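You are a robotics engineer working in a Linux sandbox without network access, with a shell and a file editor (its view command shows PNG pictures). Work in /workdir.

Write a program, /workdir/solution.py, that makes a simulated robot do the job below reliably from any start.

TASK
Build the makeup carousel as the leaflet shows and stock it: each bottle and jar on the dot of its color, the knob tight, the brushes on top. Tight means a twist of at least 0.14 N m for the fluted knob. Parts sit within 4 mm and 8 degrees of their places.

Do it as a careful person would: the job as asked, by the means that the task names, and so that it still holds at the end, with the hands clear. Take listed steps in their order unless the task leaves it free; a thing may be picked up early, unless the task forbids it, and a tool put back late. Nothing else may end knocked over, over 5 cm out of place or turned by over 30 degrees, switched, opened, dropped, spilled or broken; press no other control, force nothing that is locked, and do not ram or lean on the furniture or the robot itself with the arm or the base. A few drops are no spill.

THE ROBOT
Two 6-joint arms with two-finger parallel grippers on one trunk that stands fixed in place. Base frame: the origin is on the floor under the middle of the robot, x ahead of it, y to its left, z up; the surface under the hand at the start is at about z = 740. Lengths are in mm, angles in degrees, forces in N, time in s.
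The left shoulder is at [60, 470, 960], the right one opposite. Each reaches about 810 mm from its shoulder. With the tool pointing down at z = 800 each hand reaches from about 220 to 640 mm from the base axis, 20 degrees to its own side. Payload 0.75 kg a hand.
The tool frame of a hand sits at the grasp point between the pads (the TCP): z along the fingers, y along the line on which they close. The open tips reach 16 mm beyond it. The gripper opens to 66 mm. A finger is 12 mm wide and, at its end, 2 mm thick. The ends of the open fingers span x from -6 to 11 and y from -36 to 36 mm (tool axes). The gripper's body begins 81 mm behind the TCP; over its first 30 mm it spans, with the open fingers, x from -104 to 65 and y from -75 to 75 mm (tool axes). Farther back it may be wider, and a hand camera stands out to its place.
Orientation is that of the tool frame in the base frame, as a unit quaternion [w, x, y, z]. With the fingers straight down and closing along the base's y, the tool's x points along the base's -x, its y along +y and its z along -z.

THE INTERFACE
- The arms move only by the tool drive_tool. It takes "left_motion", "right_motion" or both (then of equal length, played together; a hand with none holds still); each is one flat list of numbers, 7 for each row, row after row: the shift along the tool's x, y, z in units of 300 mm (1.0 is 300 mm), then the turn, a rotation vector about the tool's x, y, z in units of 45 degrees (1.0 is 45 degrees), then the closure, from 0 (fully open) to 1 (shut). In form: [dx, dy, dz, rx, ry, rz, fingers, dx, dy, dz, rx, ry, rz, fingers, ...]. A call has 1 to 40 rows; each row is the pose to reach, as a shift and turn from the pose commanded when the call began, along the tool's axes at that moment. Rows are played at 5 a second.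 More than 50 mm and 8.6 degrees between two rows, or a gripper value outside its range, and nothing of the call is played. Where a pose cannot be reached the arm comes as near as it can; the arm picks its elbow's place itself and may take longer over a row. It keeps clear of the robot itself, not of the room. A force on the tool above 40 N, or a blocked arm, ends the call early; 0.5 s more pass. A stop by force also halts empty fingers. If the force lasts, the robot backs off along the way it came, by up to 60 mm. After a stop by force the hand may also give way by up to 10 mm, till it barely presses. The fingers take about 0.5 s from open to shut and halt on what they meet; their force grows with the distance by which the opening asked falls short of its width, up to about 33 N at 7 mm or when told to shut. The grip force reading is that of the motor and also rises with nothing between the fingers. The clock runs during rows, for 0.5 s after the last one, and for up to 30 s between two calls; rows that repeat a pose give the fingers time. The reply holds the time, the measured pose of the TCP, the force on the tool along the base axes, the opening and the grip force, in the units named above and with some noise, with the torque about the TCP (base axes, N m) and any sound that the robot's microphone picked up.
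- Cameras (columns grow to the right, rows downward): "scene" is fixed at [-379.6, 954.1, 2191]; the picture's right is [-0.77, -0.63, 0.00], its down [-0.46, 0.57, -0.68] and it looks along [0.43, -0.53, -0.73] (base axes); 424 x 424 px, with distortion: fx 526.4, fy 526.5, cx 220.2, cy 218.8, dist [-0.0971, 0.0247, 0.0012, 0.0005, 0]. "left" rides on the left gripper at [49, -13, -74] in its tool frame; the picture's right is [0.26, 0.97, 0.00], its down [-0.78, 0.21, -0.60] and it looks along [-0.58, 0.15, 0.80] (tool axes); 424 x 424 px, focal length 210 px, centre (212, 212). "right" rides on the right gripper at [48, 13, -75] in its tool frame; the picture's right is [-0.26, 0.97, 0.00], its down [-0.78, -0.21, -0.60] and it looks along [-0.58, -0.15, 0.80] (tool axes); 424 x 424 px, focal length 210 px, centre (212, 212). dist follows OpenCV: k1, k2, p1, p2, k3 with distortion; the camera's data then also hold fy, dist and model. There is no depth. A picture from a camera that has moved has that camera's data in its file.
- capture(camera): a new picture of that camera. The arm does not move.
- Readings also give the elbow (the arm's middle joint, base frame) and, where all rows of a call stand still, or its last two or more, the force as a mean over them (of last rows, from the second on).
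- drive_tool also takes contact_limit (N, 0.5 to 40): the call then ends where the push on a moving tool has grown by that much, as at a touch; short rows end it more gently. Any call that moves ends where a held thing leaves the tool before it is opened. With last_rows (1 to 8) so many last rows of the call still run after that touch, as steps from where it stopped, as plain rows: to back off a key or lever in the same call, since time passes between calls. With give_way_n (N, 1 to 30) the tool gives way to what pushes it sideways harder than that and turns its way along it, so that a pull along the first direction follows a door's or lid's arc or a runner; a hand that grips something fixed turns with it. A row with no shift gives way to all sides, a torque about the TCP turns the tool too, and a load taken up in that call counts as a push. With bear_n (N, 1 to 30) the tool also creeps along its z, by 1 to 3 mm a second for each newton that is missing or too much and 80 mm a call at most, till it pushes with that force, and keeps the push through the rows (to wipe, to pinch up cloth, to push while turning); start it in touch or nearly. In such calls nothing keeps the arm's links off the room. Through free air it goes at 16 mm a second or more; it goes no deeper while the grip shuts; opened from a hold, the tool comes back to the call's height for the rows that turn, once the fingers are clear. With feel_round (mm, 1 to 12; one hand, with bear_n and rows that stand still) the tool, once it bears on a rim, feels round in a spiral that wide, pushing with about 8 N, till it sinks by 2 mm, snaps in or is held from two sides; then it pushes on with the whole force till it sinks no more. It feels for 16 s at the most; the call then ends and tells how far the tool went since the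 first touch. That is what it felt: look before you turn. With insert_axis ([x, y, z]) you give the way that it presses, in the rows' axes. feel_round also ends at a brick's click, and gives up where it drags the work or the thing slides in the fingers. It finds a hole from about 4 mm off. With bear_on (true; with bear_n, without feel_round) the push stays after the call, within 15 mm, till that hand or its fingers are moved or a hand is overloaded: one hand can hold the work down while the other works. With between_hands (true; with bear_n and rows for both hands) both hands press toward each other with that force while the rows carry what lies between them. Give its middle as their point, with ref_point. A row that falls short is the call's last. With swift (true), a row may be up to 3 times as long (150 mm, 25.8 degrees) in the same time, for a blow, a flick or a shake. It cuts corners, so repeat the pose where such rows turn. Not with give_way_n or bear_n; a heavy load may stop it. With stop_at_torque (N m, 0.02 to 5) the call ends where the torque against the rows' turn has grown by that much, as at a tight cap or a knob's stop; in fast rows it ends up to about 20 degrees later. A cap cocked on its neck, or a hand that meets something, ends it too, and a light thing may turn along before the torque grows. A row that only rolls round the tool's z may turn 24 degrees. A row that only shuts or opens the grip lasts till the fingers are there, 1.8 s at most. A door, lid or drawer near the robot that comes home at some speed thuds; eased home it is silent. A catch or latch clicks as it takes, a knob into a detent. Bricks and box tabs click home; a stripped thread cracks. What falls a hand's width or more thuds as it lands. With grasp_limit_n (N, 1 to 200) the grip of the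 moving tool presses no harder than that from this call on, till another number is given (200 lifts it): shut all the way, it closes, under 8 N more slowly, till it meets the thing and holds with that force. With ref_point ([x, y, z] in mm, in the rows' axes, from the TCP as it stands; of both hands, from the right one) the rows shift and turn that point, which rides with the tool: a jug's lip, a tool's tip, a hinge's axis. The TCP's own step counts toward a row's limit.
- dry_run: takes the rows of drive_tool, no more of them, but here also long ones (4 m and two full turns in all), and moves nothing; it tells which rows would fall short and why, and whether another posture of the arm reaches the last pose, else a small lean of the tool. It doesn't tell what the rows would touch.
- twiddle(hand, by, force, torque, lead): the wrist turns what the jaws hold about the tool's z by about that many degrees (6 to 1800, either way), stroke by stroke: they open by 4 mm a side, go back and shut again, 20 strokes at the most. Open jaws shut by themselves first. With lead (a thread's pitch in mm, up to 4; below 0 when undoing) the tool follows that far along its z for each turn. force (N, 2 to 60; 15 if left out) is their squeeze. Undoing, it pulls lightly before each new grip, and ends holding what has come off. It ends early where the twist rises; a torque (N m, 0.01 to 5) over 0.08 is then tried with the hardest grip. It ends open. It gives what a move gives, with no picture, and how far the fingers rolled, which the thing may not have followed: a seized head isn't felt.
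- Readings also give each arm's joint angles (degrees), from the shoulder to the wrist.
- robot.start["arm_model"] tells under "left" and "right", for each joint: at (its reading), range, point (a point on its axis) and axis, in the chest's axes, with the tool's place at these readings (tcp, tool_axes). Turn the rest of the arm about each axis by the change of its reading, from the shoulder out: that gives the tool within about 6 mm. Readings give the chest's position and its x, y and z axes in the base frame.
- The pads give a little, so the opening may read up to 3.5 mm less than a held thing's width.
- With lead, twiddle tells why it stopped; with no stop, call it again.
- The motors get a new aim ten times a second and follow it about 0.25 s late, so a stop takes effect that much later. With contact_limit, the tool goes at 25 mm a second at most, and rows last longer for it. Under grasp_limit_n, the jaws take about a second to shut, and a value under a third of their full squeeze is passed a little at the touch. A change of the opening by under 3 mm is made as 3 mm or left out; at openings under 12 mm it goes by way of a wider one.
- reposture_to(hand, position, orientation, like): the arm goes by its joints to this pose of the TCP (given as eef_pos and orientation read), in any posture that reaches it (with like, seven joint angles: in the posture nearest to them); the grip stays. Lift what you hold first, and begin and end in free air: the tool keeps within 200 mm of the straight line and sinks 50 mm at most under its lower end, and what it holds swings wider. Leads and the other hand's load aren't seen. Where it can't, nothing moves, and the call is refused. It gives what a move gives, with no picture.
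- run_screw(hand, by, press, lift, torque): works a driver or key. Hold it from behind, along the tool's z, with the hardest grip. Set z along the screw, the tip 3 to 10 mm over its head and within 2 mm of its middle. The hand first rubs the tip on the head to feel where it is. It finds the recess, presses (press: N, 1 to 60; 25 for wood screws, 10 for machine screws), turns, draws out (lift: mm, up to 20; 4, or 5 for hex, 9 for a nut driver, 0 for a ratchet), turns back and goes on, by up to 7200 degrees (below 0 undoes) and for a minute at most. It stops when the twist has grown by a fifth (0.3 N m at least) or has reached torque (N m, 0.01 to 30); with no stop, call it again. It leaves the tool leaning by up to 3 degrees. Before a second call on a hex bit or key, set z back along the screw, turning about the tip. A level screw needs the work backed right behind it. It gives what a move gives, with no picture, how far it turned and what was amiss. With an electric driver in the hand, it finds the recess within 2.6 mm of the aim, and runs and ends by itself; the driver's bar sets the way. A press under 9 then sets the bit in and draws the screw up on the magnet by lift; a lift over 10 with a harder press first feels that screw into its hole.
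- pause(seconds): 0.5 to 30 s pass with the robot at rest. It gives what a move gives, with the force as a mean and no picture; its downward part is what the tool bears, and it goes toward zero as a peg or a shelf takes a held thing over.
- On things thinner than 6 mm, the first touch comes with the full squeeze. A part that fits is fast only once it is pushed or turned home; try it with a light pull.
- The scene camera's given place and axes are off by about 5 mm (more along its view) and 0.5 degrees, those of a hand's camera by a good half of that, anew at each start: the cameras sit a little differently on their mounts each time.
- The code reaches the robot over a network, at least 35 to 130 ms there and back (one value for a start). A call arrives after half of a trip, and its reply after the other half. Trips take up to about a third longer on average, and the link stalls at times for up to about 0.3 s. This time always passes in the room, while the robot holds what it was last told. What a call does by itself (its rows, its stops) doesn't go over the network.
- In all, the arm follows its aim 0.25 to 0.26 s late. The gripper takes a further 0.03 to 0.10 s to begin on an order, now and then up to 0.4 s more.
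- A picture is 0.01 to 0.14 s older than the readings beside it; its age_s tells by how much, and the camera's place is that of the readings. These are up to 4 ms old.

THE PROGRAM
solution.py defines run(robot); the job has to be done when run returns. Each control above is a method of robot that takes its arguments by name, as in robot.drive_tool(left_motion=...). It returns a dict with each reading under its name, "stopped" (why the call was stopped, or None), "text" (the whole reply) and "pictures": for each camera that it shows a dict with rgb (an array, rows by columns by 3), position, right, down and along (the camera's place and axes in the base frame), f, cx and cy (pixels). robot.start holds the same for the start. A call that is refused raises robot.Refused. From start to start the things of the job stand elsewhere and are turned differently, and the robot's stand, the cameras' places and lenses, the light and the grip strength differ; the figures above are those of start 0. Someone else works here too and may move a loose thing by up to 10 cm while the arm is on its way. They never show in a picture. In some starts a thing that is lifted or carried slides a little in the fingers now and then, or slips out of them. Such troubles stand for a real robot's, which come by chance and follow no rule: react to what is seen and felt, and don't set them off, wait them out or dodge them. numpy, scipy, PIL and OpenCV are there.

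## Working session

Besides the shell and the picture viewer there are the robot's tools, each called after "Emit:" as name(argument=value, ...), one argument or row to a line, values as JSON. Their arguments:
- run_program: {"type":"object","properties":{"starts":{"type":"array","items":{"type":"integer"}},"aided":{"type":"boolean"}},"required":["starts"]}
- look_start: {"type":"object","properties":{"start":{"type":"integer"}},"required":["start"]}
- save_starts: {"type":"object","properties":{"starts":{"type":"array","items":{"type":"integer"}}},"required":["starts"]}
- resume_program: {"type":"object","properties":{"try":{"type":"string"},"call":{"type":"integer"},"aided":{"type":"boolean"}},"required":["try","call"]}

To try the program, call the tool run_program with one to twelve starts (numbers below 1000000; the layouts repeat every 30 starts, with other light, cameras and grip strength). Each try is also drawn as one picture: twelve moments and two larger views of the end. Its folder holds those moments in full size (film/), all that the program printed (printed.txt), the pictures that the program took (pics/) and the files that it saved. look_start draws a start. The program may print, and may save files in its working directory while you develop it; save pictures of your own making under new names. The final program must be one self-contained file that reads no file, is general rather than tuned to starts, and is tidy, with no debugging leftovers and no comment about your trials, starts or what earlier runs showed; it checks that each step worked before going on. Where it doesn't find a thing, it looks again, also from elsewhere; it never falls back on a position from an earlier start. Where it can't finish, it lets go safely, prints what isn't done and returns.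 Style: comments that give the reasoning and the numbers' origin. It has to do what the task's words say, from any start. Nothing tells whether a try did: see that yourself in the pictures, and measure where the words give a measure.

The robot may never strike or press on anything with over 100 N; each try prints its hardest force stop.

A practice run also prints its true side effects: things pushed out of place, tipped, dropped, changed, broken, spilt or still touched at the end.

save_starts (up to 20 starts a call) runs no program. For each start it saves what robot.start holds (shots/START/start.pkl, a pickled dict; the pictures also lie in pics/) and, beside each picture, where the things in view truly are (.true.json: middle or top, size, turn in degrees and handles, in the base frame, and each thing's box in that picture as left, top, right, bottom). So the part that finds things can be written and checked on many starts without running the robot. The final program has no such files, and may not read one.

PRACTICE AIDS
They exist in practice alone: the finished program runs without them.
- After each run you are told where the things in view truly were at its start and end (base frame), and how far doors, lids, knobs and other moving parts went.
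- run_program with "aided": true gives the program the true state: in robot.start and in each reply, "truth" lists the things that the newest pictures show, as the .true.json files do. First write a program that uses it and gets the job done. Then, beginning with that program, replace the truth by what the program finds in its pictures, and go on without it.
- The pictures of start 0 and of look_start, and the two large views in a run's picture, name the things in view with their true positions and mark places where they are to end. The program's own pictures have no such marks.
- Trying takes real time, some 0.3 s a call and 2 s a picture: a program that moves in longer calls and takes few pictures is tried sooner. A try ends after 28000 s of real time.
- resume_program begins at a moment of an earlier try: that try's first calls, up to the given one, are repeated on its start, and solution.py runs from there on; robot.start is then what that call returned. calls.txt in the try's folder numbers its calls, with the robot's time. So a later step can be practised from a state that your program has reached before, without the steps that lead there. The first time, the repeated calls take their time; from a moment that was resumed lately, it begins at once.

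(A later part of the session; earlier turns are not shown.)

```bash
cd /workdir; cat src/l_job.py
```

```text
# -------------------------------------------------------------------------------- the job

COMFORT = 4.0   # plans that cost more are at the edge of the reach: the thing is moved nearer first
THREAD = 6.9    # how far above the deck the knob rests on the stud before it is turned
STROKE = 150    # how far the wrist rolls each way to turn the knob
TIGHT = 0.2     # N m: the 0.14 that is asked for, and twice the error of the wrist's measure


class Job(Hands):
    """The steps of the leaflet."""

    def __init__(self, robot):
        super().__init__(robot)
        self.tight = False
        self.patience = 40   # troubles in all; steps lie within steps, and their tries would multiply

    def persist(self, step, thing, *details):
        """Does a step; after a trouble, puts things in order, looks again and tries anew."""
        for attempt in range(7):
            try:
                if attempt:
                    self.recover(thing)
                return step(thing, *details)
            except Trouble as trouble:
                print("Try %d with the %s: %s." % (attempt + 1, thing.name, trouble))
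                self.seen()
            self.patience -= 1
            if self.patience <= 0:
                break
        raise Trouble("the %s would not go into its place" % thing.name)

    def recover(self, thing):
        for arm in self.arms:
            if not (arm.grips and arm.held is thing and thing.home):   # a divider is hard to put back
                self.empty(arm)
        if thing.home and thing.parent is thing.home.host:
            found = self.find_in_rack(thing)
        else:
            found = thing.parent is not None or self.find_again(thing)
        if not found:
            raise Trouble("the %s is not to be found" % thing.name)

    def empty(self, arm):
        """Frees a hand, whether it still has its load or has lost it."""
        thing = arm.held
        if thing and not arm.grips and thing.home:   # anywhere else, a divider is too flat to be taken
            self.release(arm, thing.home.T, thing.home.host)
        elif thing and not arm.grips:
            self.release(arm, upright(*thing.spot, TABLE_Z, yaw_of(thing.T)))
        elif thing and thing.home:
            self.insert(arm, thing.home)
        elif thing:
            seats = self.planner.parking(thing, arm, arm)
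            seat = next((seat for seat in seats if self.planner.best_turn(arm, seat)), thing.origin)
            if seat is None:
                raise Trouble("there is no place to put the " + thing.name)
            self.set_down(arm, seat)

    def stow(self, thing, seat=None, avoid=()):
        """Puts a thing elsewhere on the table; with a seat, where an arm can take it on to that."""
        way = self.planner.stowage(thing, seat, avoid) or (thing.lies and self.planner.relaying(thing))
        if not way:
            self.make_room(thing)
            raise Trouble("there was no way to move the " + thing.name)
        plan, parking = way
        self.log("stow", thing.name, plan.arm.side, round(plan.cost, 1), parking.T[:2, 3], round(180 - lean_of(plan.grasp)))
        self.pick(thing, plan)
        self.set_down(plan.arm, parking)

    def make_room(self, thing):
        """Takes away the neighbour that hems a thing in the most: the nearer and taller, the more."""
        middle, avoid = thing.disc[0], [(thing.disc[0], 85)]   # the hand is 160 mm wide
        others = [t for t in self.world.loose() if t is not thing and t.kind not in (FOOT, EMPTY_RACK)]
        for other in sorted(others, key=lambda t: norm(t.spot - middle) - t.kind.radius - t.kind.height / 2)[:3]:
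            if self.planner.stowage(other, None, avoid):
                return self.persist(self.stow, other, None, avoid)

    def put_back(self, divider):
        """Returns a divider to its slot. For that, it may be held by the corner that is to meet the column."""
        plan = self.planner.plan(divider, divider.home)
        if plan:
            self.pick(divider, plan)
            self.insert(plan.arm, divider.home)
            self.recover(divider)

    def prepare(self, thing, seat):
        """A plan that takes a thing to a seat, after standing it up or moving it nearer if need be."""
        for _ in range(3):
            if thing.lies:
                self.stow(thing, seat)
        plan = None if thing.lies else self.planner.plan(thing, seat)
        if thing.parent is None and (plan is None or plan.cost > COMFORT):
            self.stow(thing, seat)
            plan = self.planner.plan(thing, seat)
        elif thing.home and plan is None:
            self.put_back(thing)
            plan = self.planner.plan(thing, seat)
        if plan is None:
            raise Trouble("neither arm can bring the %s to its place" % thing.name)
        self.log("plan", thing.name, plan.arm.side, round(plan.cost, 1), round(180 - lean_of(plan.grasp)))
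        return plan

    def place_foot(self, foot):
        """Clears a site that both arms reach well, and slides the foot there."""
        spot, blockers = self.planner.site()
        for thing in blockers:
            self.persist(self.stow, thing)
        if norm(spot - foot.spot) > 1:
            seat = Seat(None, upright(*spot, TABLE_Z))
            plan = self.planner.plan(foot, seat, lift=30)
            if plan is None:
                raise Trouble("neither arm can move the foot")
            arm = plan.arm
            self.pick(foot, plan)
            try:
                # An outstretched arm cannot lift it, but takes off some of its weight.
                seat = self.planner.best_turn(arm, seat, lift=30) or seat
                arm.line(raised(arm.T, 4), 4, free=False)
                arm.line(self.at(arm, seat, 4), 7, free=False)
                arm.line(self.at(arm, seat, 0), 4, free=False)
                self.log("slid", offset(seat.T, foot.T), arm.reply[arm.side + "_force"])
            finally:
                self.release(arm, upright(*foot.spot, TABLE_Z, yaw_of(foot.T)))
            if not self.spot(foot, arm.look(), 8) or norm(spot - foot.spot) > 15:
                raise Trouble("the foot has not come along")
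        self.planner.keep_clear = [(foot.spot, TURNTABLE.radius + 25)]

    def check_foot(self, arm, foot):
        """Looks at the foot with the arm whose load is going to hide it."""
        if not self.spot(foot, self.view(arm, foot.T[:3, 3], 260), 8):
            if not self.find_again(foot):
                raise Trouble("the foot is not to be found")
            self.persist(self.place_foot, foot)
            raise Trouble("the foot had been moved")

    def fit(self, thing, seat):
        """Takes a thing, from wherever it is, into its seat, and checks that it is there."""
        arm = thing.parent if thing.parent in self.arms else self.planner.nearer_arm(thing.spot)
        if thing.seat is None:
            if arm.held and not self.planner.best_turn(arm, seat):
                self.empty(arm)
            if arm.held is None:
                plan = self.prepare(thing, seat)
                arm = plan.arm
                if seat.guide.kind is FOOT and thing.parent is None:
                    self.check_foot(arm, seat.guide)
                self.pick(thing, plan)
            thing.seat = self.insert(arm, seat)
        self.check_seated(arm, thing)

    def check_seated(self, arm, thing):
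        seat, amiss = thing.seat, []
        for turned in (None, 60, -60, 0):
            picture = arm.watcher.look() if turned is None else self.view(arm, thing.ball[0], 210, turned)
            verdict = self.see_seated(thing, picture)
            if verdict is True:
                return
            amiss += [] if verdict is None else [verdict]
        thing.seat = None
        if len(amiss) > 1:
            thing.put(amiss[-1], seat.host)
            raise Trouble("the %s does not sit right" % thing.name)
        thing.put(upright(*thing.spot, TABLE_Z))
        if not thing.home and self.find_again(thing):
            raise Trouble("the %s has fallen onto the table" % thing.name)
        thing.seat = seat
        thing.put(seat.T, seat.host)
        print("The %s was put in its place, but cannot be made out there." % thing.name)

    def fit_all(self, things, seats):
        """Fills seats with things that are all alike."""
        things, seats = list(things), list(seats)
        while things:
            plans = [[self.planner.plan(thing, seat) for seat in seats] for thing in things]
            costs = np.array([[plan.cost if plan else 100 for plan in row] for row in plans])
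            # Of the best pairing, the hardest pair that has a plan goes first, while there is room.
            i, j = max(zip(*linear_sum_assignment(costs)), key=lambda pair: costs[pair] % 100)
            thing = things.pop(i)
            self.persist(self.fit, thing, seats.pop(j))
            self.mark(thing.name)

    def pockets(self, turntable):
        """The pocket for each kind of bottle and jar, by the colour of its dot."""
        tints = self.world.dot_colours([p for arm in self.arms for p in self.gauge(arm, turntable)])
        if any(tint is None for tint in tints):
            raise Trouble("not all dots are to be seen")
        self.log("dots", np.array(tints).ravel())
        seats = {}
        for kinds in (JARS, LACQUERS, [PERFUME], FOUNDATIONS):
            order = [i for i, (_, name) in enumerate(POCKETS) if kinds[0].name.endswith(name)]
            if len(order) == 2:
                # 1 if the two dots differ just as the two paints do, -1 if the other way round.
                paints = np.subtract(*(PAINTS[kind.name.split()[0]] for kind in kinds))
                sign = (tints[order[0]] - tints[order[1]]) @ paints / (paints @ paints)
                self.log("order", round(sign, 2))
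                if abs(sign) < 0.3:
                    raise Trouble("two dots look alike")
                order = order if sign > 0 else order[::-1]
            for kind, i in zip(kinds, order):
                pocket = upright(*POCKETS[i][0], FLOOR)
                seats[kind] = Seat(turntable, pocket, kind.period, POCKET_TOP - FLOOR, turntable)
        return seats

    @contextlib.contextmanager
    def braced(self, arm):
        """An arm pinches a divider meanwhile, so that the carousel cannot turn."""
        divider, grasp = self.planner.brace(arm)
        self.travel(arm, divider.T @ grasp @ pose((0, 0, -70)))
        arm.open_to(OPEN)
        self.spot(self.world.one(TURNTABLE), arm.look())
        arm.open_to(BRACE_GAP)
        try:
            arm.line(divider.T @ grasp @ pose((0, 0, -25)), 10)
            arm.line(divider.T @ grasp, 6)
            arm.settle(divider.T @ grasp, PAD, (2, 2, 3, 3, 3, 3), 2)
            arm.shut()
            self.log("brace", arm.gap, 180 - lean_of(grasp))
            if not 1.2 < arm.gap < 6:
                raise Trouble("the fingers missed the divider")
            yield
        finally:
            arm.open_to(BRACE_GAP)
            arm.line(divider.T @ grasp @ pose((0, 0, -70)), 10)

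    def knob_height(self, knob, picture):
        """Sees how far above the deck the knob is on its stud."""
        deck, fits = knob.parent, []
        # Screwing down in a hand that stays put, the knob may draw the column and the deck up.
        seen = picture.camera @ self.world.sight(deck, picture, 4, (5, 5, 3, 0.5, 0.5, 4)).T
        deck.slide(seen)
        for height in (-1, 3, THREAD):
            knob.local = upright(0, 0, DECK_FLOOR + height)
            fits.append(self.world.sight(knob, picture, 1, (0.5, 0.5, 2, 0.5, 0.5, 5)))
        fit = max(fits, key=evidence)
        z = (picture.camera @ fit.T)[2, 3]
        knob.local = upright(0, 0, z - deck.T[2, 3])
        self.log("knob", round(z - seen[2, 3] - DECK_FLOOR, 1), round(fit.match, 2), round(seen[2, 3] - deck.T[2, 3], 1))
        if fit.match < 0.5:
            raise Trouble("the knob is not on its stud")
        return z - seen[2, 3] - DECK_FLOOR

    def stroke(self, arm, friction, step):
        """Turns the knob as far as the wrist goes. Returns whether it has become tight."""
        twists = [0]
        while arm.aim[5] < STROKE:
            # Once it bears on the deck, the twist grows by up to 0.025 N m a degree.
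            angle = min(arm.aim[5] + (4 if twists[-1] > 0.07 else step), STROKE + 8)
            twists.append(arm.roll(angle) - friction)
            self.log("twist", round(arm.aim[5]), round(twists[-1], 2))
            # A weak grip may slip before it gets to TIGHT, and then keeps its twist a long way.
            if min(twists[-2:]) > TIGHT or min(twists[-6:]) > TIGHT - 0.035:
                return True
        return False

    def tighten(self, knob):
        helper, arm = self.arms

        def on_knob(above):
            q = arm.reading_for(leaning(carry(knob.T, UP * (KNOB.grip.points[0][2] + PAD[2] + above)), 0, 0))
            return arm.calibration.tool(np.r_[q[:5], -STROKE])

        self.park(arm)
        with self.braced(helper):
            self.travel(arm, on_knob(45))
            arm.open_to(KNOB.grip.width + 18)
            try:
                friction = np.median([arm.roll(angle - STROKE) for angle in range(10, 80, 10)])
                self.log("friction", round(friction, 3))
                arm.roll(-STROKE)
                height = self.knob_height(knob, arm.look())
                arm.line(on_knob(0), 8)
                for _ in range(16):   # twice as many strokes as the thread is long
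                    arm.settle(on_knob(0), PAD * (0, 0, 1), (1.7, 1.7, 3, 1.5, 1.5, 10), 3)
                    arm.shut()
                    tight = self.stroke(arm, friction, 43 if height > 2.5 else 12)
                    arm.roll(arm.q[5])
                    if tight:   # this seats the column, in case it was drawn up
                        arm.line(raised(arm.T, -4), 4, free=False)
                        arm.relax()
                    arm.open_to(KNOB.grip.width + 14)
                    arm.roll(-STROKE)
                    height = self.knob_height(knob, arm.look())
                    if tight and height < 1.5:
                        knob.seat, self.tight = knob.seat._replace(local=knob.local), True
                        return
                raise Trouble("the knob does not get tight")
            finally:
                arm.open_to(KNOB.grip.width + 14)
                arm.line(raised(arm.T, 45), 12)
                self.park(arm)

    def find_kit(self):
        for aside in (0, 20, -20):
            try:
                return self.survey(aside)
            except Trouble as trouble:
                print("Looking over the table: %s." % trouble)
        raise Trouble("the kit is not all to be found")

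    def build(self):
        self.find_kit()
        self.mark("survey")
        one, every = self.world.one, self.world.all
        foot, turntable, column, deck = one(FOOT), one(TURNTABLE), one(COLUMN), one(DECK)
        self.persist(self.place_foot, foot)
        self.mark("foot")
        self.fit_all(every(RING), [Seat(foot, upright(0, 0, 14), 0, 37, foot, 2.6)])
        # Turned so that the left hand can later hold a divider with an easy wrist.
        yaw = heading(SHOULDER["left"][:2] - foot.spot) - 52 - yaw_of(foot.T)
        self.fit_all([turntable], [Seat(foot, upright(0, 0, 26, yaw), 90, 25, foot, 2.6)])
        for kind, seat in self.persist(self.pockets, turntable).items():
            self.fit_all(every(kind), [seat])
        self.fit_all([column], [Seat(turntable, upright(0, 0, FLOOR), 90, 32, turntable)])
        grooves = [upright(0, 0, 0, yaw) @ upright(60.5, 0, FLOOR) for yaw in range(0, 360, 90)]
        self.fit_all(every(DIVIDER), [Seat(turntable, T, 360, 100, turntable, chamfer=3.5) for T in grooves])
        self.fit_all([deck], [Seat(column, upright(0, 0, 102), 90, 5, turntable)])
        self.fit_all(every(KNOB), [Seat(deck, upright(0, 0, DECK_FLOOR + THREAD), 0, 7.2, deck)])
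        self.persist(self.tighten, one(KNOB))
        self.mark("tight")
        self.fit_all(every(BRUSH), [Seat(deck, upright(*at, DECK_FLOOR), 0, 13, deck, chamfer=4.5) for at in CUPS])
        for brush in every(BRUSH):   # a hand may have brushed against one of the earlier ones
            self.persist(self.fit, brush, brush.seat)

    def leave(self):
        """Empties both hands and takes them clear."""
        for arm in self.arms:
            try:
                self.empty(arm)
            except Trouble:
                if arm.held:   # straight down, onto whatever is there
                    with contextlib.suppress(Trouble):
                        self.lower(arm, Seat(None, pose((*arm.held.spot, TABLE_Z), arm.held.T[:3, :3])))
                    self.release(arm, arm.held.T)
        for arm in self.arms:
            if self.world.table:
                self.park(arm)

    def undone(self):
        """What is not done yet."""
        if self.world.table is None:
            return ["nothing is built"]
        parts = [t.name for t in self.world.things if t.seat is None and t.kind not in (FOOT, EMPTY_RACK)]
        return ["the %s is not in its place" % name for name in parts] + ["the knob is not tight"] * (not self.tight)


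def run(robot):
    job = Job(robot)
    for phase in (job.build, job.leave):
        try:
            phase()
        except Exception as trouble:   # whatever it is, the hands still have to let go
            print("Giving up: %s." % trouble)
    print("Not done: " + "; ".join(job.undone()) + "." if job.undone() else "The carousel is built and stocked.")
```

```bash
cd /workdir; cat src/k_hands.py
```

```text
# ------------------------------------------------------------------------------- looking

def rest_pose(side):
    return leaning((300, -470 * MIRROR[side], 1080), 0, 0)


# The right hand's views for the survey (x, y, z, yaw, tilt), mirrored for the left one. They
# cover the table between them, and differ in every joint, which the calibration needs.
VIEWS = ((260, -440, 1030, 15, -10), (420, -480, 1090, 105, -20), (480, -500, 1090, 90, -10),
         (400, -500, 1040, -30, 0), (360, -380, 1060, 15, -20), (340, -260, 1030, 15, -20),
         (460, -180, 1060, -60, -10), (360, -60, 1000, 60, -10), (260, -100, 1030, 30, -10))
RESTING = (6, 6, 0.15, 0.1, 0.1, 4)   # spreads of a thing that can only have slid and turned
# Of an outline in its right place, 0.65 and more lies on edges; in a wrong place, under 0.5.
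SEEN = 0.56
GLIMPSE = 0.08   # a smaller share of an outline tells nothing


class Eyes:
    """Moves the hand cameras about, and keeps the world model true to their pictures."""

    def __init__(self, robot):
        self.world = World()
        self.arms = left, right = Arm(robot, "left"), Arm(robot, "right")
        left.mate, right.mate = right, left
        self.planner = Planner(self.world, self.arms)

    def tour(self, arm, aside=0):
        """Pictures of an arm's half of the table, taken from high above anything on it."""
        s, pictures = MIRROR[arm.side], []
        for x, y, z, yaw, tilt in VIEWS:
            T = leaning((x - abs(aside) / 2, y * s, z), (yaw + aside) * s, tilt)
            arm.track(swing(arm.q, arm.reading_for(T)))
            pictures.append(arm.look())
        arm.track(swing(arm.q, arm.reading_for(rest_pose(arm.side))))
        return pictures

    def survey(self, aside):
        """Calibrates both arms and finds the kit, with the views turned aside by some degrees."""
        for arm in self.arms:
            arm.calibration = Calibration(arm.side)
            arm.track(swing(arm.q, arm.reading_for(rest_pose(arm.side))))
        tours = [self.tour(arm, aside) for arm in self.arms]
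        own_fingers = [finger_sighting(tour, OPEN) for tour in tours]
        adjust(own_fingers, {})
        pictures = tours[0] + tours[1]
        for p in pictures:
            p.cover_fingers(OPEN)
        sightings, places = colour_sightings(pictures)
        adjust(own_fingers + sightings, places)
        # The landmarks' edges sharpen the calibration enough to tell the smaller things apart.
        for kinds in (LANDMARKS, KIT):
            missing = self.world.search(kinds, pictures)
            self.world.refine(pictures, own_fingers)
        if missing:
            raise Trouble("not found: " + ", ".join(kind.name for kind in missing))
        self.world.table = Table(pictures, self.world.things)
        self.world.unpack_rack()

    def park(self, arm):
        if norm(arm.T[:2, 3] - rest_pose(arm.side)[:2, 3]) > 40 or arm.T[2, 3] < 1040:
            arm.track(self.planner.route(arm, rest_pose(arm.side)))

    def travel(self, arm, T):
        if arm.mate.closure < 1:
            self.park(arm.mate)
        arm.track(self.planner.route(arm, T))

    def view(self, arm, point, distance, turned=0):
        """A picture of a point from above."""
        self.travel(arm, self.planner.viewpoint(arm, point, distance, turned))
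        arm.open_to(OPEN)
        return arm.look()

    def spot(self, thing, picture, span=3, enough=SEEN):
        """Corrects the place of a thing at rest. Returns whether it is there, or None if it is hidden."""
        fit = self.world.sight(thing, picture, span, RESTING)
        if fit.visible > GLIMPSE and fit.match < 0.7 and thing.kind in (TURNTABLE, DECK):
            # These turn at a touch, with all that is on them.
            before = thing.local
            self.world.find_turn(thing, [picture], np.arange(-44, 45, 2), 5)
            fit = max(fit, self.world.sight(thing, picture, 5, RESTING), key=evidence)
            thing.local = before
        self.log("spot", thing.name, offset(thing.T, picture.camera @ fit.T)[[0, 1, 2, 5]], round(fit.match, 2), round(fit.visible, 2))
        if fit.visible < GLIMPSE:
            return None
        if fit.match > enough:
            thing.slide(picture.camera @ fit.T)
        return fit.match > enough

    def find_near(self, thing, least):
        """Looks for a thing round its last place, standing or toppled. Returns whether it was found."""
        arm, last, pictures = self.planner.nearer_arm(thing.spot), np.array([*thing.disc[0], TABLE_Z]), []
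        for turned in (0, 70, -70):
            pictures.append(self.view(arm, last, 330, turned))
            # By its outline alone, a squat thing on its head would pass for one that stands.
            if not thing.lies and thing.kind not in SQUAT and self.spot(thing, pictures[-1], 6, 0.7):
                return True
            if len(pictures) > 1 and self.world.locate(thing, pictures, least, lost=True):
                if any(self.spot(thing, p, 6) for p in self.world.best_views(thing, pictures)[:1]):
                    return True
        return False

    def find_again(self, thing):
        """Like find_near, and then all over the table, which leaves fewer things to take it for."""
        if self.find_near(thing, 0.3):
            return True
        for arm in self.arms:
            self.park(arm)
        pictures = self.tour(self.arms[0]) + self.tour(self.arms[1])
        return self.world.locate(thing, pictures, 0.15, lost=True) and self.find_near(thing, 0.2)

    def find_in_rack(self, divider):
        """Looks how a divider stands that may have fallen back. Returns whether it is to be seen."""
        rack = divider.parent
        arm = self.planner.nearer_arm(rack.spot)
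        pictures = [self.view(arm, rack.T[:3, 3], 300, turned) for turned in (0, 70)]
        self.spot(rack, pictures[0], 6, 0.45)   # dividers that stand amiss lower its match
        found = self.world.find_rest(divider, pictures, IN_SLOT + BESIDE_SLOT)
        for other in self.world.riders(rack):   # it may have pushed its neighbours over
            if other is not divider:
                self.world.find_rest(other, pictures, IN_SLOT)
        self.log("lean", found, [offset(t.home.T, t.T @ t.lean).round() for t in self.world.riders(rack)])
        return found if any(self.spot(rack, p, 6) for p in pictures) else self.find_again(rack)

    def gauge(self, arm, thing):
        """Takes out what height error the survey has left, by how big a wide part looks from close
        by. Returns the pictures."""
        pictures = [self.view(arm, thing.T[:3, 3], 220, turned) for turned in (50, -50)]
        fits = [(p, self.world.sight(thing, p, 6, (5, 5, 5, 1, 1, 4))) for p in pictures]
        poses = [p.camera @ fit.T for p, fit in fits if fit.match > SEEN]
        self.log("gauge", arm.side, [(round((p.camera @ f.T)[2, 3] - thing.T[2, 3], 1), round(f.match, 2)) for p, f in fits])
        if poses:
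            arm.calibration.sag += np.clip(np.mean([T[2, 3] for T in poses]) - thing.T[2, 3], -4, 4)
        self.spot(thing, pictures[-1], 6)
        return pictures

    def post(self, arm, seat):
        """A hand sees its own divider edge on. This posts the other hand where it sees its face."""
        helper, guide = arm.mate, seat.guide
        T = self.planner.lookout(helper, arm, seat)
        if T is None:
            return
        self.travel(helper, T)
        helper.open_to(OPEN)
        across, along = helper.look(), arm.look()
        for picture in (across, along):
            self.spot(guide, picture, 4)
        # The arms' calibrations differ by a millimetre or two. What both see takes that out.
        fit, top = self.world.sight(guide, across, 4, (3, 3, 1.5, 0.2, 0.2, 0.5)), UP * seat.entry
        helper.skew = across.skew = (carry(guide.T, top) - carry(across.camera @ fit.T, top)) * (fit.match > SEEN)
        self.log("post", helper.skew, round(fit.match, 2), round(fit.visible, 2))
        if self.see_held(arm, across) is not None:
            self.see_held(arm, along)

    def fit_held(self, arm, picture, spreads, may_slide=True):
        """Corrects how the load lies in the fingers, within spreads in the tool's axes. Returns by
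        how much (mm) its foot was off, or None if it is not to be made out."""
        thing, about = arm.held, inverse(arm.held.local) @ pose(PAD)
        expected, others = inverse(picture.camera) @ thing.T, self.world.in_the_way(thing, picture.camera)
        fit = picture.fit(thing.kind.shape, expected, firmness(spreads, about), others, (6, 4, 3, 2, 1.5, 1.5))
        self.log("held", picture.calibration.side, offset(expected @ about, fit.T @ about), round(fit.match, 2), round(fit.visible, 2))
        if fit.visible < GLIMPSE:
            return 0.0
        # Between flat pads it can slide two ways and swing about the line on which they close.
        for far, good in ((9, 0.72), (21, 0.6)):
            if may_slide and fit.match < good:
                slides = itertools.product(range(-far, far + 1, 3), range(-6, 22, 3), range(-15 - far, 16 + far, 4))
                poses = [thing.T @ about @ nudge((x, 0, z, 0, swung, 0)) @ inverse(about) for x, z, swung in slides]
                if not thing.kind.grip.period:   # held by a round cap, it can also twist
                    poses += [thing.T @ upright(0, 0, 0, by) for by in range(-42, 45, 6)]
                loose = firmness(np.maximum(spreads, (4, 0, 4, 0, 5, 0)), about)
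                best = self.world.sight_among(thing, picture, poses, 3, loose)
                self.log("slid?", offset(expected @ about, best.T @ about), round(best.match, 2), round(best.visible, 2))
                fit = best if best.match > 0.65 and evidence(best) > 1.2 * evidence(fit) else fit
        if fit.match < 0.45:
            return None
        thing.put(picture.camera @ fit.T, arm)
        return norm(offset(expected, fit.T)[:3])

    def see_held(self, arm, picture):
        """Like fit_held, with each camera trusted for what it can tell."""
        if arm.held.kind is not DIVIDER:
            return self.fit_held(arm, picture, (0.7, 0.4, 0.3, 0.5, 1.5, 1.5))
        if picture.calibration is not arm.calibration:
            return self.fit_held(arm, picture, (2, 0.02, 2, 0.02, 3, 0.02))
        return self.fit_held(arm, picture, (0.02, 0.4, 0.02, 0.5, 0.02, 1.5), may_slide=False) or 0.0

    def see_pressing(self, arm, seat):
        """Looks how the load lies while it may press on its seat. Returns the nudge of its lead from
        where that belongs, and by how many degrees the push rocks the carousel."""
        picture, guide, lead = arm.watcher.look(), seat.guide, pose(arm.held.kind.lead)
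        self.see_held(arm, picture)
        T = guide.T
        if guide.kind in (TURNTABLE, DECK):
            # It rocks about the edge of the glide ring, by up to 5 degrees.
            ring = self.world.one(RING)
            pivot = upright(*ring.spot, ring.T[2, 3] + RING.height, heading((seat.T @ lead)[:2, 3] - ring.spot))
            pivot = pivot @ pose((RING.radius, 0, 0))
            poses = [pivot @ nudge((0, 0, 0, 0, rock, 0)) @ inverse(pivot) @ spun(T, yaw)
                     for rock in (0, 2.5, 5) for yaw in (-3, 0, 3)]
            fit = self.world.sight_among(guide, picture, poses, 2, firmness((2, 2, 0.3, 1, 2, 4), inverse(T) @ pivot))
            self.log("rocked", offset(T, picture.camera @ fit.T), round(fit.match, 2), round(fit.visible, 2))
            if fit.visible > GLIMPSE:
                T = picture.camera @ fit.T if fit.match > SEEN else T
        lie = offset(T @ inverse(guide.T) @ seat.T @ lead, arm.held.T @ lead)
        self.log("lie", lie, round(lean_of(T), 1), arm.reply[arm.side + "_force"])
        return lie, lean_of(T)

    def see_seated(self, thing, picture):
        """Whether a picture shows a thing in its seat (True), amiss near it (its pose) or not at all (None)."""
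        seat, radius = thing.seat, thing.ball[1]
        if thing.kind is DIVIDER and abs(unit(picture.camera[:3, 3] - thing.ball[0]) @ thing.T[:3, 1]) < 0.25:
            return None   # edge on
        self.spot(seat.guide, picture)
        fit = self.world.sight(thing, picture, 2, (0.7, 0.7, 4, 0.7, 0.7, 2))
        if fit.match < 0.68 and fit.visible > GLIMPSE:
            leans = np.arange(-3, 4) * min(8, 200 / radius)
            poses = [raised(thing.T, height) @ nudge((0, 0, 0, a, b, c)) for height, a, b, c in itertools.product(
                np.linspace(0, min(seat.entry + 2, 24), 3), leans, leans, leans[::3] if thing.kind.period else [0])]
            amiss = self.world.sight_among(thing, picture, poses, 6, firmness((3, 3, 4, 4, 4, 6)))
            fit = amiss if evidence(amiss) > 1.2 * evidence(fit) else fit
        T = picture.camera @ fit.T
        d = offset(thing.T, T)
        self.log("after", d, round(fit.match, 2), round(fit.visible, 2))
        if fit.match < 0.6 or fit.visible < GLIMPSE:
            return None
        # The turntable is judged by its height alone: it hides the foot, which may have been pushed.
        aside = norm(d[:2]) * (thing.kind is not TURNTABLE)
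        return True if aside < 4.5 and d[2] < min(6, seat.entry / 2) and lean_of(T) < 6 else T


# ------------------------------------------------------------------------------ handling

class Hands(Eyes):
    """Picks things up and sets them down."""

    def confirm(self, thing, picture, span):
        # Seen edge on, a divider hardly shows its place. What it stands in does, if less sharply.
        shown, enough = (thing.parent, 0.45) if thing.kind is DIVIDER else (thing, SEEN)
        # Some views show only faint edges. What was found there time and again needs less proof.
        if not self.spot(shown, picture, span, max(enough - 0.06 * (len(thing.tried) - 1), 0.35)):
            raise Trouble("the %s is not where it was" % thing.name)

    def pick(self, thing, plan):
        arm, width = plan.arm, plan.width
        T = thing.T @ plan.grasp
        thing.tried.append(T)
        depth = thing.depth(T)
        behind = T @ pose((0, 0, max(depth + 50, TRAVEL_Z - T[2, 3] + 17) / T[2, 2]))
        q = arm.calibration.reading_for(behind)
        direct = lean_of(T) > 135 and strain(q) < np.inf and self.planner.clearance(arm, q, OPEN, self.arms) > 8
        if direct:
            self.travel(arm, behind)
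            arm.open_to(OPEN)
        self.confirm(thing, arm.look() if direct else self.view(arm, thing.T[:3, 3], 260), 8)
        over = raised(thing.T @ plan.grasp, depth + 12)
        if direct:
            arm.line(over, 15)
        else:
            self.travel(arm, over)
        self.confirm(thing, arm.look(), 5)
        arm.open_to(plan.opening)
        T = thing.T @ plan.grasp
        over = raised(T, depth + 3)
        if thing.kind is DIVIDER:   # however it leans, the fingers have to straddle its top
            over = over @ pose(carry(inverse(over) @ thing.T @ thing.lean, UP * DIVIDER.height) * (0, 1, 0))
        arm.line(over, 15)
        arm.line(T, 8)
        arm.settle(T, PAD, (1.2, 1.2, 1.3, 2, 2, 2), 4)
        arm.shut()
        self.log("grip", arm.gap, offset(T, arm.T))
        if not max(width - 4, 1.2) < arm.gap < width + 2:
            arm.open_to(plan.opening)
            raise Trouble("the fingers missed the " + thing.name)
        # The fingers have centred it between them, and squared it up if it has flat sides.
        miss = carry(inverse(arm.T) @ T, PAD) - PAD
        thing.origin = None if thing.parent else Seat(None, thing.T, 360)
        thing.parent, thing.local = arm, pose(miss * (1, 0, 1)) @ inverse(plan.grasp)
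        arm.held, arm.width, thing.tried, thing.lean = thing, width, [], np.eye(4)

    def at(self, arm, seat, height):
        """The tool's pose that holds its load so far above a seat."""
        return raised(seat.T @ inverse(arm.held.local), height)

    def height(self, arm, seat):
        return arm.held.T[2, 3] - seat.T[2, 3]

    def aim(self, arm, seat):
        """Looks at the load and at its seat. Returns by how much the load had slid, or None."""
        picture = arm.watcher.look()
        slid = self.see_held(arm, picture)
        if seat.guide and self.spot(seat.guide, picture, 4) is False and seat.guide.parent is None:
            raise Trouble("the %s is not where it was" % seat.guide.name)
        return slid

    def bring(self, arm, seat):
        """Brings the load over a seat and looks at both. Returns the seat, turned to suit the arm."""
        for _ in range(3):
            turned = self.planner.best_turn(arm, seat)
            if turned is None:
                raise Trouble("the %s cannot be set down the way it lies in the fingers" % arm.held.name)
            self.travel(arm, self.at(arm, turned, seat.entry + 25))
            if grooved(arm.held, seat):
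                self.post(arm, turned)
            slid = self.aim(arm, seat)
            if slid is None and seat.host:
                raise Trouble("the %s does not lie in the fingers as it should" % arm.held.name)
            if slid is None or slid < 6:
                break
        return turned

    def enter(self, arm, seat):
        """Gets the load started in its seat. The joints scatter by about as much as the seats
        forgive, so it may land on the rim: then it is lifted and tried again, a little aside."""
        thing, hover = arm.held, seat.entry + 3
        for attempt in range(14):
            # The golden angle spreads the later tries evenly round the aim.
            aside = turn(2, 137.5 * attempt)[:, 0] * seat.play / 2 * np.sqrt(max(attempt - 2, 0))
            if grooved(thing, seat):   # the groove is 7 mm deep, and the column's top is in the way behind it
                aside += min(1.5 + 0.5 * attempt, 3) * seat.T[:3, 0]
            arm.line(shifted(self.at(arm, seat, hover), aside), 8)
            if attempt:
                self.aim(arm, seat)
            over = shifted(self.at(arm, seat, hover), aside)
            arm.settle(over, carry(thing.local, thing.kind.lead), (0.8, 0.8, 2, 1.5, 1.5, 2), 3)
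            for push in (0, 4):
                goal = max(seat.entry - seat.chamfer - 2.5, -1.5) - push
                arm.line(raised(over, goal - hover), 4, free=False)
                lie, rock = self.see_pressing(arm, seat)
                if askew(lie, seat):
                    break
                if lie[2] < seat.inside:
                    return
                if lie[2] > seat.entry - 2 or rock > 2.5:
                    break
            hover = np.clip(lie[2] + 3, hover, seat.entry + 10)   # clear of what it has met
        raise Trouble("the %s does not go into its place" % thing.name)

    def lower(self, arm, seat):
        """Lowers the load until the seat bears it. Where it sticks, it is eased, and turned a little."""
        for stalls, wiggle in enumerate((0, 0, 1.2, -1.2, 2.4, -2.4, 0)):
            if stalls:
                stuck = self.height(arm, seat)
                arm.line(self.at(arm, seat, np.clip(seat.inside - 2, stuck + 3, stuck + 10)), 6, free=False)
                self.realign(arm, seat)
            height, before = self.height(arm, seat), np.inf
            while 1.5 < height < before - 4:
                before, goal = height, max(height - 10, -2.1)
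                T = spun(self.at(arm, seat, goal), wiggle, carry(seat.T, arm.held.kind.lead))
                arm.line(T, 5, free=False)
                height = self.height(arm, seat)
                self.log("lowered", round(goal), offset(seat.T, arm.held.T), arm.reply[arm.side + "_force"])
            if height < 3.5 or (seat.host is None and stalls):
                break
        arm.relax()

    def realign(self, arm, seat):
        """Looks again, part way down, and lines a divider up with its grooves."""
        self.aim(arm, seat)
        if grooved(arm.held, seat):
            T = self.at(arm, seat, self.height(arm, seat))
            arm.settle(T, carry(arm.held.local, DIVIDER.lead), (1.5, 1.5, 4, 2, 2, 0.8), 2)

    def release(self, arm, T, parent=None):
        """Lets go of the load, which is then at T, and rises clear of it."""
        thing, arm.held = arm.held, None
        thing.put(T, parent)
        arm.open_to(max(arm.width, thing.kind.grip.width) + 9)   # a brush's head is wider than its handle
        arm.line(raised(arm.T, max(thing.depth(arm.T), 0) + 21), 12)

    def set_down(self, arm, seat):
        """Sets the load on the table."""
        seat = self.bring(arm, seat)
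        arm.line(self.at(arm, seat, 6), 10)
        self.lower(arm, seat)
        self.release(arm, pose((*arm.held.spot, seat.T[2, 3]), seat.T[:3, :3]))

    def insert(self, arm, seat):
        """Puts the load into a seat. Returns the seat, as it was turned."""
        seat = self.bring(arm, seat)
        try:
            self.enter(arm, seat)
            if grooved(arm.held, seat):
                # Sliding down the column, it can turn the carousel, and would then miss its second
                # groove, which is 15 mm high.
                self.lower(arm, seat._replace(local=raised(seat.local, 23)))
                self.realign(arm, seat)
            self.lower(arm, seat)
            lie, _ = self.see_pressing(arm, seat)
            # What sticks in the last part of the way drops home as the fingers open.
            if lie[2] > min(seat.inside, 10) or (lie[2] > 3.5 and askew(lie, seat)):
                raise Trouble("the %s sticks" % arm.held.name)
        except Trouble:
            if arm.grips:
                raise
            # It has left the fingers right over its seat. The check will show where it went.
        self.release(arm, seat.T, seat.host)
        return seat


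def grooved(thing, seat):
    """Whether a thing is a divider on its way into the carousel."""
    return thing.kind is DIVIDER and seat.host is not None and seat.host.kind is TURNTABLE


def askew(lie, seat):
    """Whether a part lies too far aside or leans too much to be in its seat. The taller that is, the
    more an error of a degree or two in the carousel's lean adds to the measure."""
    return norm(lie[:2]) > 4 + seat.entry / 35 or norm(lie[3:5]) > 7
```

```bash
cd /workdir; cat src/j_plan.py
```

```text
# ------------------------------------------------------------------------------- planning

TRAVEL_Z = TABLE_Z + 145   # over the tallest loose thing, wherever someone may have put it
BRACE_GAP = 18
TILTS = (0, 10, 20, 28, 36, 44, 50, 53, 56, -12, -24)
TOPPLED_TILTS = (40, 50, 60, 75, 90, 105, 120, 135, 145)   # from the part's axis, like TILTS

# A way to move a thing: the arm, the tool's pose in the thing's frame, how wide the thing is
# there, and how far the fingers open to take it.
Plan = collections.namedtuple("Plan", "cost arm grasp width opening")


def leaning(position, yaw, tilt):
    """A tool that points down, and tilt degrees toward yaw. Its camera is on the opposite side."""
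    return pose(position, turn(2, yaw) @ turn(1, -tilt) @ POINTING_DOWN)


def facing(point, yaw, tilt, distance):
    """A leaning tool whose camera sees a point from some distance, a little short of the fingertips."""
    return leaning(point, yaw, tilt) @ pose(np.array([0.33, 0, -0.94]) * distance + (-48, 0, 75))


def turns(period):
    return range(0, 360, period or 15)


def moved_balls(T, balls):
    return np.c_[carry(T, balls[:, :3]), balls[:, 3]]


def room_between(these, those):
    """The least distance between two sets of balls, in space or in a plane."""
    return (np.linalg.norm(these[:, None, :-1] - those[:, :-1], axis=-1) - these[:, -1:] - those[:, -1]).min()


def within_reach(side, T):
    """The pose T, drawn toward the shoulder as far as the arm needs."""
    wrist = T[:3, 3] - T[:3, 2] * HAND - SHOULDER[side]
    excess = norm(wrist[:2]) - np.sqrt(max(590 ** 2 - wrist[2] ** 2, 0))
    return shifted(T, -max(excess, 0) * unit(wrist * (1, 1, 0)))


class Planner:
    """Chooses grasps and ways that the arms can reach and that touch nothing."""

    def __init__(self, world, arms):
        self.world, self.arms = world, arms
        self.keep_clear = []   # discs (spot, radius) on which nothing is to be parked

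    def nearer_arm(self, spot):
        return min(self.arms, key=lambda arm: norm(spot - SHOULDER[arm.side][:2]))

    def clearance(self, arm, q, gap, apart=(), load=None):
        """The room round an arm in a posture, and round its load (kind, pose in the tool's frame).
        apart lists the things and arms that don't count."""
        balls = arm.balls(q, gap)
        # The fingertips may come close to the table top; the rest of the hand may not.
        body = balls[balls[:, 3] > 0]
        least = min((body[:, 2] - body[:, 3]).min() - TABLE_Z, balls[:, 2].min() - TABLE_Z + 10)
        # The robot keeps clear of itself by its readings, not by where the hand truly is.
        least = min(least, room_to_stand(moved_balls(chain(arm.side, q)[0], hand_balls(arm.side, round(gap)))))
        if load:
            balls = np.vstack([balls, moved_balls(arm.calibration.tool(q) @ load[1], load[0].balls)])
        for other in self.arms:
            if other is not arm and other not in apart:
                least = min(least, room_between(balls, other.balls(other.q, other.gap)) - 10)
        return min(least, self.world.clearance(balls, apart))

    def posture_cost(self, arm, T, lift, mass):
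        """How awkward it is for an arm to come straight down to T from lift mm above."""
        if lean_of(T) < 118 or abs(T[2, 1]) > 0.5:   # the hand, or one of its fingers, would lie too low
            return np.inf
        postures = [arm.calibration.reading_for(raised(T, by)) for by in (0, lift)]
        cost = sum(strain(q) for q in postures) + (T[2, 1] / 0.25) ** 2
        return cost if cost < np.inf and gravity_load(arm.side, postures[0], mass)[1] < SHOULDER_LIMIT else np.inf

    def crowding(self, arm, T, gap, apart, least=2.5):
        """How close the hand comes to other things on its way down to T, as a cost."""
        room = min(self.clearance(arm, arm.reading_for(raised(T, by)), gap, [*apart, *self.arms]) for by in (3, 18, 35))
        return np.inf if room < least else 3 * max(0, 1 - room / 14) ** 2

    def lift_over(self, seat):
        return max(TRAVEL_Z - seat.T[2, 3], seat.entry + 25, 35)

    def grasps(self, arm, thing, seat):
        """The tool's poses, in a standing thing's frame, in which an arm might hold it: (cost, pose, width)."""
        grip = thing.kind.grip
        tilts = [tilt for tilt in TILTS if tilt >= grip.tilt - 24 or seat.host is None]
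        for point, yaw, tilt in itertools.product(grip.points, turns(grip.period), tilts):
            if not grip.period:   # one of the turns is to point straight away from the shoulder
                yaw += heading(carry(thing.T, point)[:2] - SHOULDER[arm.side][:2]) - yaw_of(thing.T)
            # A tool that leans backward hides the seat from its camera. A deep grip is the safer.
            cost = (max(tilt, 0) / 40) ** 2 + (min(tilt - grip.tilt * bool(seat.host), 0) / 18) ** 2 + 2 * (tilt > 45)
            cost += 0.1 * (point[2] - grip.points[0][2])
            # At the very end of the reach, the fingers' last millimetres have to do.
            yield cost, leaning(point, yaw, tilt) @ pose(-PAD - UP * 4 * (tilt > 45)), grip.width

    def toppled_grasps(self, arm, thing):
        """The same for a thing that has fallen over. A tool that slants toward its foot can then also
        hold it upright. Where it is round, the tool may lean sideways, with a shallower grip."""
        kind, down = thing.kind, heading(-thing.T[2, :2])
        for cost, z, period in ((0, kind.grip.points[0][2], kind.grip.period), (0.5, BELLY[kind], kind.period)):
            sideways = range(0, 360, 20) if thing.inverted else (0,) if period else (0, -20, 20)
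            for aside, tilt, way in itertools.product(sideways, TOPPLED_TILTS, (1, -1)):
                grasp = leaning((0, 0, z), down + aside + 90 - 90 * way, tilt * way)
                grasp = grasp @ pose(-PAD - UP * 3 * bool(aside or thing.inverted))
                if lean_of(thing.T @ grasp) > 118:
                    width = kind.width(grasp) if cost else kind.grip.width
                    hand = moved_balls(grasp, hand_balls(arm.side, round(width) + 3))
                    if (kind.shape.distance(hand[:, :3]) - hand[:, 3]).min() > 0:
                        yield cost, grasp, width

    def plan(self, thing, seat, lift=None):
        """The cheapest way to take a thing to a seat, or None. With lift, it only rises so far."""
        options, known, mass = [], {}, thing.kind.mass
        spare = 13 if thing.kind is DIVIDER else 16 if thing.lies else 22

        def cached(function, arm, T, *more):
            key = (function, arm, *np.round(T[:3].ravel(), 2), more[0])
            if key not in known:
                known[key] = function(arm, T, *more)
            return known[key]

        for arm in self.arms:
            for cost, grasp, width in self.toppled_grasps(arm, thing) if thing.lies else self.grasps(arm, thing, seat):
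                T = thing.T @ grasp
                cost += sum(3 * np.exp(-(norm(offset(T, tried)) / 22) ** 2) for tried in thing.tried)
                cost += self.posture_cost(arm, T, lift or max(TRAVEL_Z - thing.T[2, 3], 35), mass)
                if thing.kind is FOOT:   # it is best pushed with a pad, not dragged by their friction
                    cost += 1.5 - 1.5 * abs(T[:2, 1] @ unit(seat.T[:2, 3] - thing.spot))
                if cost < np.inf:
                    for end in (seat.turned(by).T @ grasp for by in turns(seat.period)):
                        total = cost + 1.5 * cached(self.posture_cost, arm, end, lift or self.lift_over(seat), mass)
                        if total < np.inf:
                            options.append((Plan(total, arm, grasp, width, min(OPEN, width + spare)), T, end))
        best = None
        for plan, T, end in sorted(options, key=lambda option: option[0].cost):
            if best and plan.cost >= best.cost:
                break
            cost = plan.cost + cached(self.crowding, plan.arm, T, plan.opening, [thing])
            if cost < (best.cost if best else np.inf):
                cost += cached(self.crowding, plan.arm, end, plan.width + 9, [thing])
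                if cost < (best.cost if best else np.inf):
                    best = plan._replace(cost=cost)
        return best

    def best_turn(self, arm, seat, lift=None):
        """The seat, turned so that the arm best brings what it holds there; None if it can't."""
        thing, offers = arm.held, []
        for by in turns(seat.period):
            turned = seat.turned(by)
            T = turned.T @ inverse(thing.local)
            cost = 1.5 * self.posture_cost(arm, T, lift or self.lift_over(seat), arm.mass)
            if cost < np.inf:   # the grip's own error may use up the plan's margin
                offers.append((cost + self.crowding(arm, T, arm.width + 9, [thing], least=0), turned))
        cost, turned = min(offers, key=lambda offer: offer[0], default=(np.inf, None))
        return turned if cost < np.inf else None

    def viewpoint(self, arm, point, distance, turned):
        """A pose from which an arm's camera sees a point from above, some distance away. The hand
        is turned by about so many degrees from pointing away from its shoulder."""
        outward, offers = heading(point[:2] - SHOULDER[arm.side][:2]), []
        for yaw, tilt, farther in itertools.product(range(-180, 180, 30), (-20, -5, 10, 25), (0, 50)):
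            T = facing(point, yaw, tilt, distance + farther)
            T = raised(T, max(0, TRAVEL_Z + 20 - T[2, 3]))
            cost = (wrap(yaw - turned - outward) / 60) ** 2 + (tilt / 30) ** 2 + farther / 25
            offers.append((cost + strain(arm.calibration.reading_for(T)), T))
        for cost, T in sorted(offers, key=lambda offer: offer[0]):
            if cost < np.inf and self.clearance(arm, arm.reading_for(T), OPEN, self.arms) > 15:
                return T
        return within_reach(arm.side, leaning((*point[:2], TRAVEL_Z + 110), outward, 30))

    def lookout(self, helper, arm, seat):
        """A pose from which a helper sees the face of the divider that an arm holds over a seat, all
        the way down, or None."""
        swept = np.vstack([arm.balls(arm.reading_for(raised(arm.T, -by)), arm.gap) for by in (0, 60, 120)])
        point, offers = carry(seat.T, (-10, 0, 105)), []
        for yaw, tilt, distance in itertools.product(turns(0), (20, 35, 50), (230, 280, 330)):
            T, edge_on = facing(point, yaw, tilt, distance), np.cos(np.radians(yaw - yaw_of(seat.T))) ** 2
            if edge_on < 0.7:
                cost = 3 * edge_on + ((tilt - 35) / 20) ** 2 + distance / 80
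                offers.append((cost + strain(helper.calibration.reading_for(T)), T))
        for cost, T in sorted(offers, key=lambda offer: offer[0]):
            if cost < np.inf:
                q = helper.reading_for(T)
                if self.clearance(helper, q, OPEN) > 25 and room_between(helper.balls(q, OPEN), swept) > 35:
                    return T
        return None

    def brace(self, arm):
        """How an arm can pinch the outer end of a divider, clear of a hand that turns the knob:
        the divider and the tool's pose in its frame."""
        def profile(balls):
            return np.c_[np.linalg.norm(balls[:, :2], axis=1), balls[:, 2:]]

        on_knob = raised(self.world.one(DECK).T, DECK_FLOOR + 29) @ leaning((0, 0, 0), 0, 0) @ pose(-PAD)
        swept, offers = hand_balls(arm.side, 40), []
        for divider, tilt in itertools.product(self.world.all(DIVIDER), range(10, 55, 5)):
            grasp = leaning((36, 0, 42), 0, -tilt) @ pose(-PAD)
            postures = [arm.calibration.reading_for(divider.T @ grasp @ pose((0, 0, -back))) for back in (0, 35, 70)]
            cost = sum(strain(q) for q in postures)
            if cost < np.inf:
                room = min(self.clearance(arm, q, BRACE_GAP, [divider, *self.arms]) for q in postures)
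                balls = moved_balls(inverse(on_knob), arm.balls(postures[0], BRACE_GAP))
                spare = room_between(profile(balls), profile(swept))
                if room > 3 and spare > 8:
                    offers.append((cost + 10 / room + 30 / spare, divider, grasp))
        if not offers:
            raise Trouble("the %s hand cannot hold the carousel" % arm.side)
        return min(offers, key=lambda offer: offer[0])[1:]

    def route(self, arm, goal):
        """Readings that take an arm, with what it holds, up, over everything and down to a pose."""
        load = arm.held and (arm.held.kind, arm.held.local)
        lowest = hand_balls(arm.side, round(arm.gap))
        lowest = np.vstack([lowest, moved_balls(load[1], load[0].balls)]) if load else lowest

        def room(q):
            return self.clearance(arm, q, arm.gap, [arm.held], load)

        def over(T, height):
            balls = moved_balls(T, lowest)
            return within_reach(arm.side, raised(T, max(0, height - (balls[:, 2] - balls[:, 3]).min())))

        offers = []
        for height, inward in itertools.product(TRAVEL_Z + np.array([0, 30, 60, 95, 130]), (0, 60, 120)):
            a, b = over(arm.T, height), over(goal, height)
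            across = swing(arm.reading_for(a), arm.reading_for(b))
            if inward:   # a swing bulges away from the shoulder; this draws its middle in
                middle = arm.calibration.tool((across[0] + across[-1]) / 2)
                drawn = shifted(middle, inward * unit((SHOULDER[arm.side] - middle[:3, 3]) * (1, 1, 0)))
                drawn = arm.calibration.reading_for(drawn)
                if strain(drawn) == np.inf:
                    continue
                bend = np.sin(np.pi * eased(len(across)))
                across = list(across + np.outer(bend, drawn - (across[0] + across[-1]) / 2))
            readings = across
            if norm(offset(arm.T, a)) > 4:
                readings = arm.straight(arm.T, a, 30) + readings
            if norm(offset(b, goal)) > 0.1:
                readings = readings + arm.straight(b, goal, 30)
            between = [(p + q) / 2 for p, q in zip(across, across[1:])]
            offers.append((min(room(q) for q in across + between), readings))
            if offers[-1][0] > 14:
                break
        least, readings = max(offers, key=lambda offer: offer[0])
        if least < 4:
            raise Trouble("no free way for the %s arm" % arm.side)
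        return readings

    def parking(self, thing, mover, taker, avoid=()):
        """Seats on the bare table, the best first, that one arm reaches and another reaches with ease."""
        spots = np.mgrid[220:660:15.0, -640:640:15.0].reshape(2, -1).T
        discs = [t.disc for t in self.world.loose() if t is not thing] + [*self.keep_clear, *avoid]
        room = np.min([np.linalg.norm(spots - at, axis=1) - radius for at, radius in discs], 0)
        room = np.minimum(room, self.world.table.room(spots) + 15) - thing.kind.radius
        spots, room = spots[room > 28], room[room > 28]
        costs = np.maximum(0, 1 - room / 70) * 3 + np.linalg.norm(spots - thing.spot, axis=1) / 400
        # Next to a wall, the hand has no room to turn.
        costs += np.maximum(0, 1 - self.world.table.read(self.world.table.open, spots) / 170) * 10
        for arm, far in ((mover, 620), (taker, 530)):
            reach = np.linalg.norm(spots - SHOULDER[arm.side][:2], axis=1)
            costs += (np.maximum(0, reach - far) ** 2 + np.maximum(0, 280 - reach) ** 2) / 45 ** 2
        seats = []
        for spot in spots[np.argsort(costs)]:
            if all(norm(spot - seat.T[:2, 3]) > 40 for seat in seats) and len(seats) < 10:
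                seats.append(Seat(None, upright(*spot, TABLE_Z)))
        return seats

    def stowage(self, thing, seat=None, avoid=()):
        """A plan and a parking place, off the discs to avoid, where a thing then stands; or None.
        With a seat, an arm has to be able to take it on from there to that."""
        mover = self.nearer_arm(thing.spot)
        for taker in self.arms[::-1] if seat else [mover]:
            for parking in self.parking(thing, mover, taker, avoid):
                plan = self.plan(thing, parking)
                with thing.supposed(parking.T):
                    if plan and (not seat or self.plan(thing, seat)):
                        return plan, parking
        return None

    def relaying(self, thing):
        """Like stowage, for a toppled thing that cannot be stood up from where it is: it is laid
        on its side in the open, with its foot pointing away from an arm or across that arm's way."""
        mover, flat = self.nearer_arm(thing.spot), thing.T
        if thing.inverted:
            flat = raised(TOPPLED[thing.kind][0][1][0], TABLE_Z)
        middle = carry(flat, UP * thing.kind.height / 2) * (1, 1, 0)
        for parking, across in itertools.product(self.parking(thing, mover, mover), (90, -90, 180)):
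            at = parking.T[:3, 3] * (1, 1, 0)
            across += heading(at - SHOULDER[mover.side]) - heading(flat[:2, 2])
            parking = Seat(None, shifted(spun(flat, across, middle), at - middle), 360 * bool(thing.kind.period))
            plan = self.plan(thing, parking)
            with thing.supposed(parking.T):
                if plan and self.stowage(thing):
                    return plan, parking
        return None

    def site(self):
        """Where to build: a spot that both arms reach well and that few things have to leave.
        Returns it and these things, and keeps the foot's way there clear from now on."""
        foot, offers = self.world.one(FOOT), []
        for spot in [foot.spot, *np.mgrid[310:480:10.0, -160:100:10.0].reshape(2, -1).T]:
            left, right = (norm(spot - SHOULDER[side][:2]) for side in ("left", "right"))
            # The right arm sets most parts and needs to point straight down over the middle.
            cost = (max(0, right - 520) / 22) ** 2 + (max(0, left - 580) / 35) ** 2
            if spot[0] < 310 or right > 545 or cost > 25 or self.world.table.room(spot) < FOOT.radius - 5:
                continue
            lane = np.linspace(foot.spot, spot, 12)
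            blockers = []
            for t in self.world.loose():
                beside_lane = np.linalg.norm(lane - t.spot, axis=1).min() - t.kind.radius - FOOT.radius
                beside_rim = norm(spot - t.spot) - t.kind.radius - TURNTABLE.radius
                # The ring and the turntable are gone by the time the carousel is wide. The knob
                # and the brushes are taken from beside it when it is tall.
                needed = -np.inf if t.kind in (RING, TURNTABLE) else 45 if t.kind in (KNOB, BRUSH) else 22
                if t is not foot and (beside_lane < 8 + t.kind.height / 8 or beside_rim < needed):
                    blockers.append(t)
                    cost += {EMPTY_RACK: np.inf, TURNTABLE: 6, DECK: 3}.get(t.kind, 1)
            discs = [(at, FOOT.radius) for at in lane] + [(spot, TURNTABLE.radius + 25)]
            offers.append((cost + norm(spot - foot.spot) / 300, spot, discs, blockers))
        cost, *choice = min(offers, key=lambda offer: offer[0], default=(np.inf,))
        if cost == np.inf:
            raise Trouble("no room for the carousel within reach of both arms")
        spot, self.keep_clear, blockers = choice
        return spot, blockers
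```

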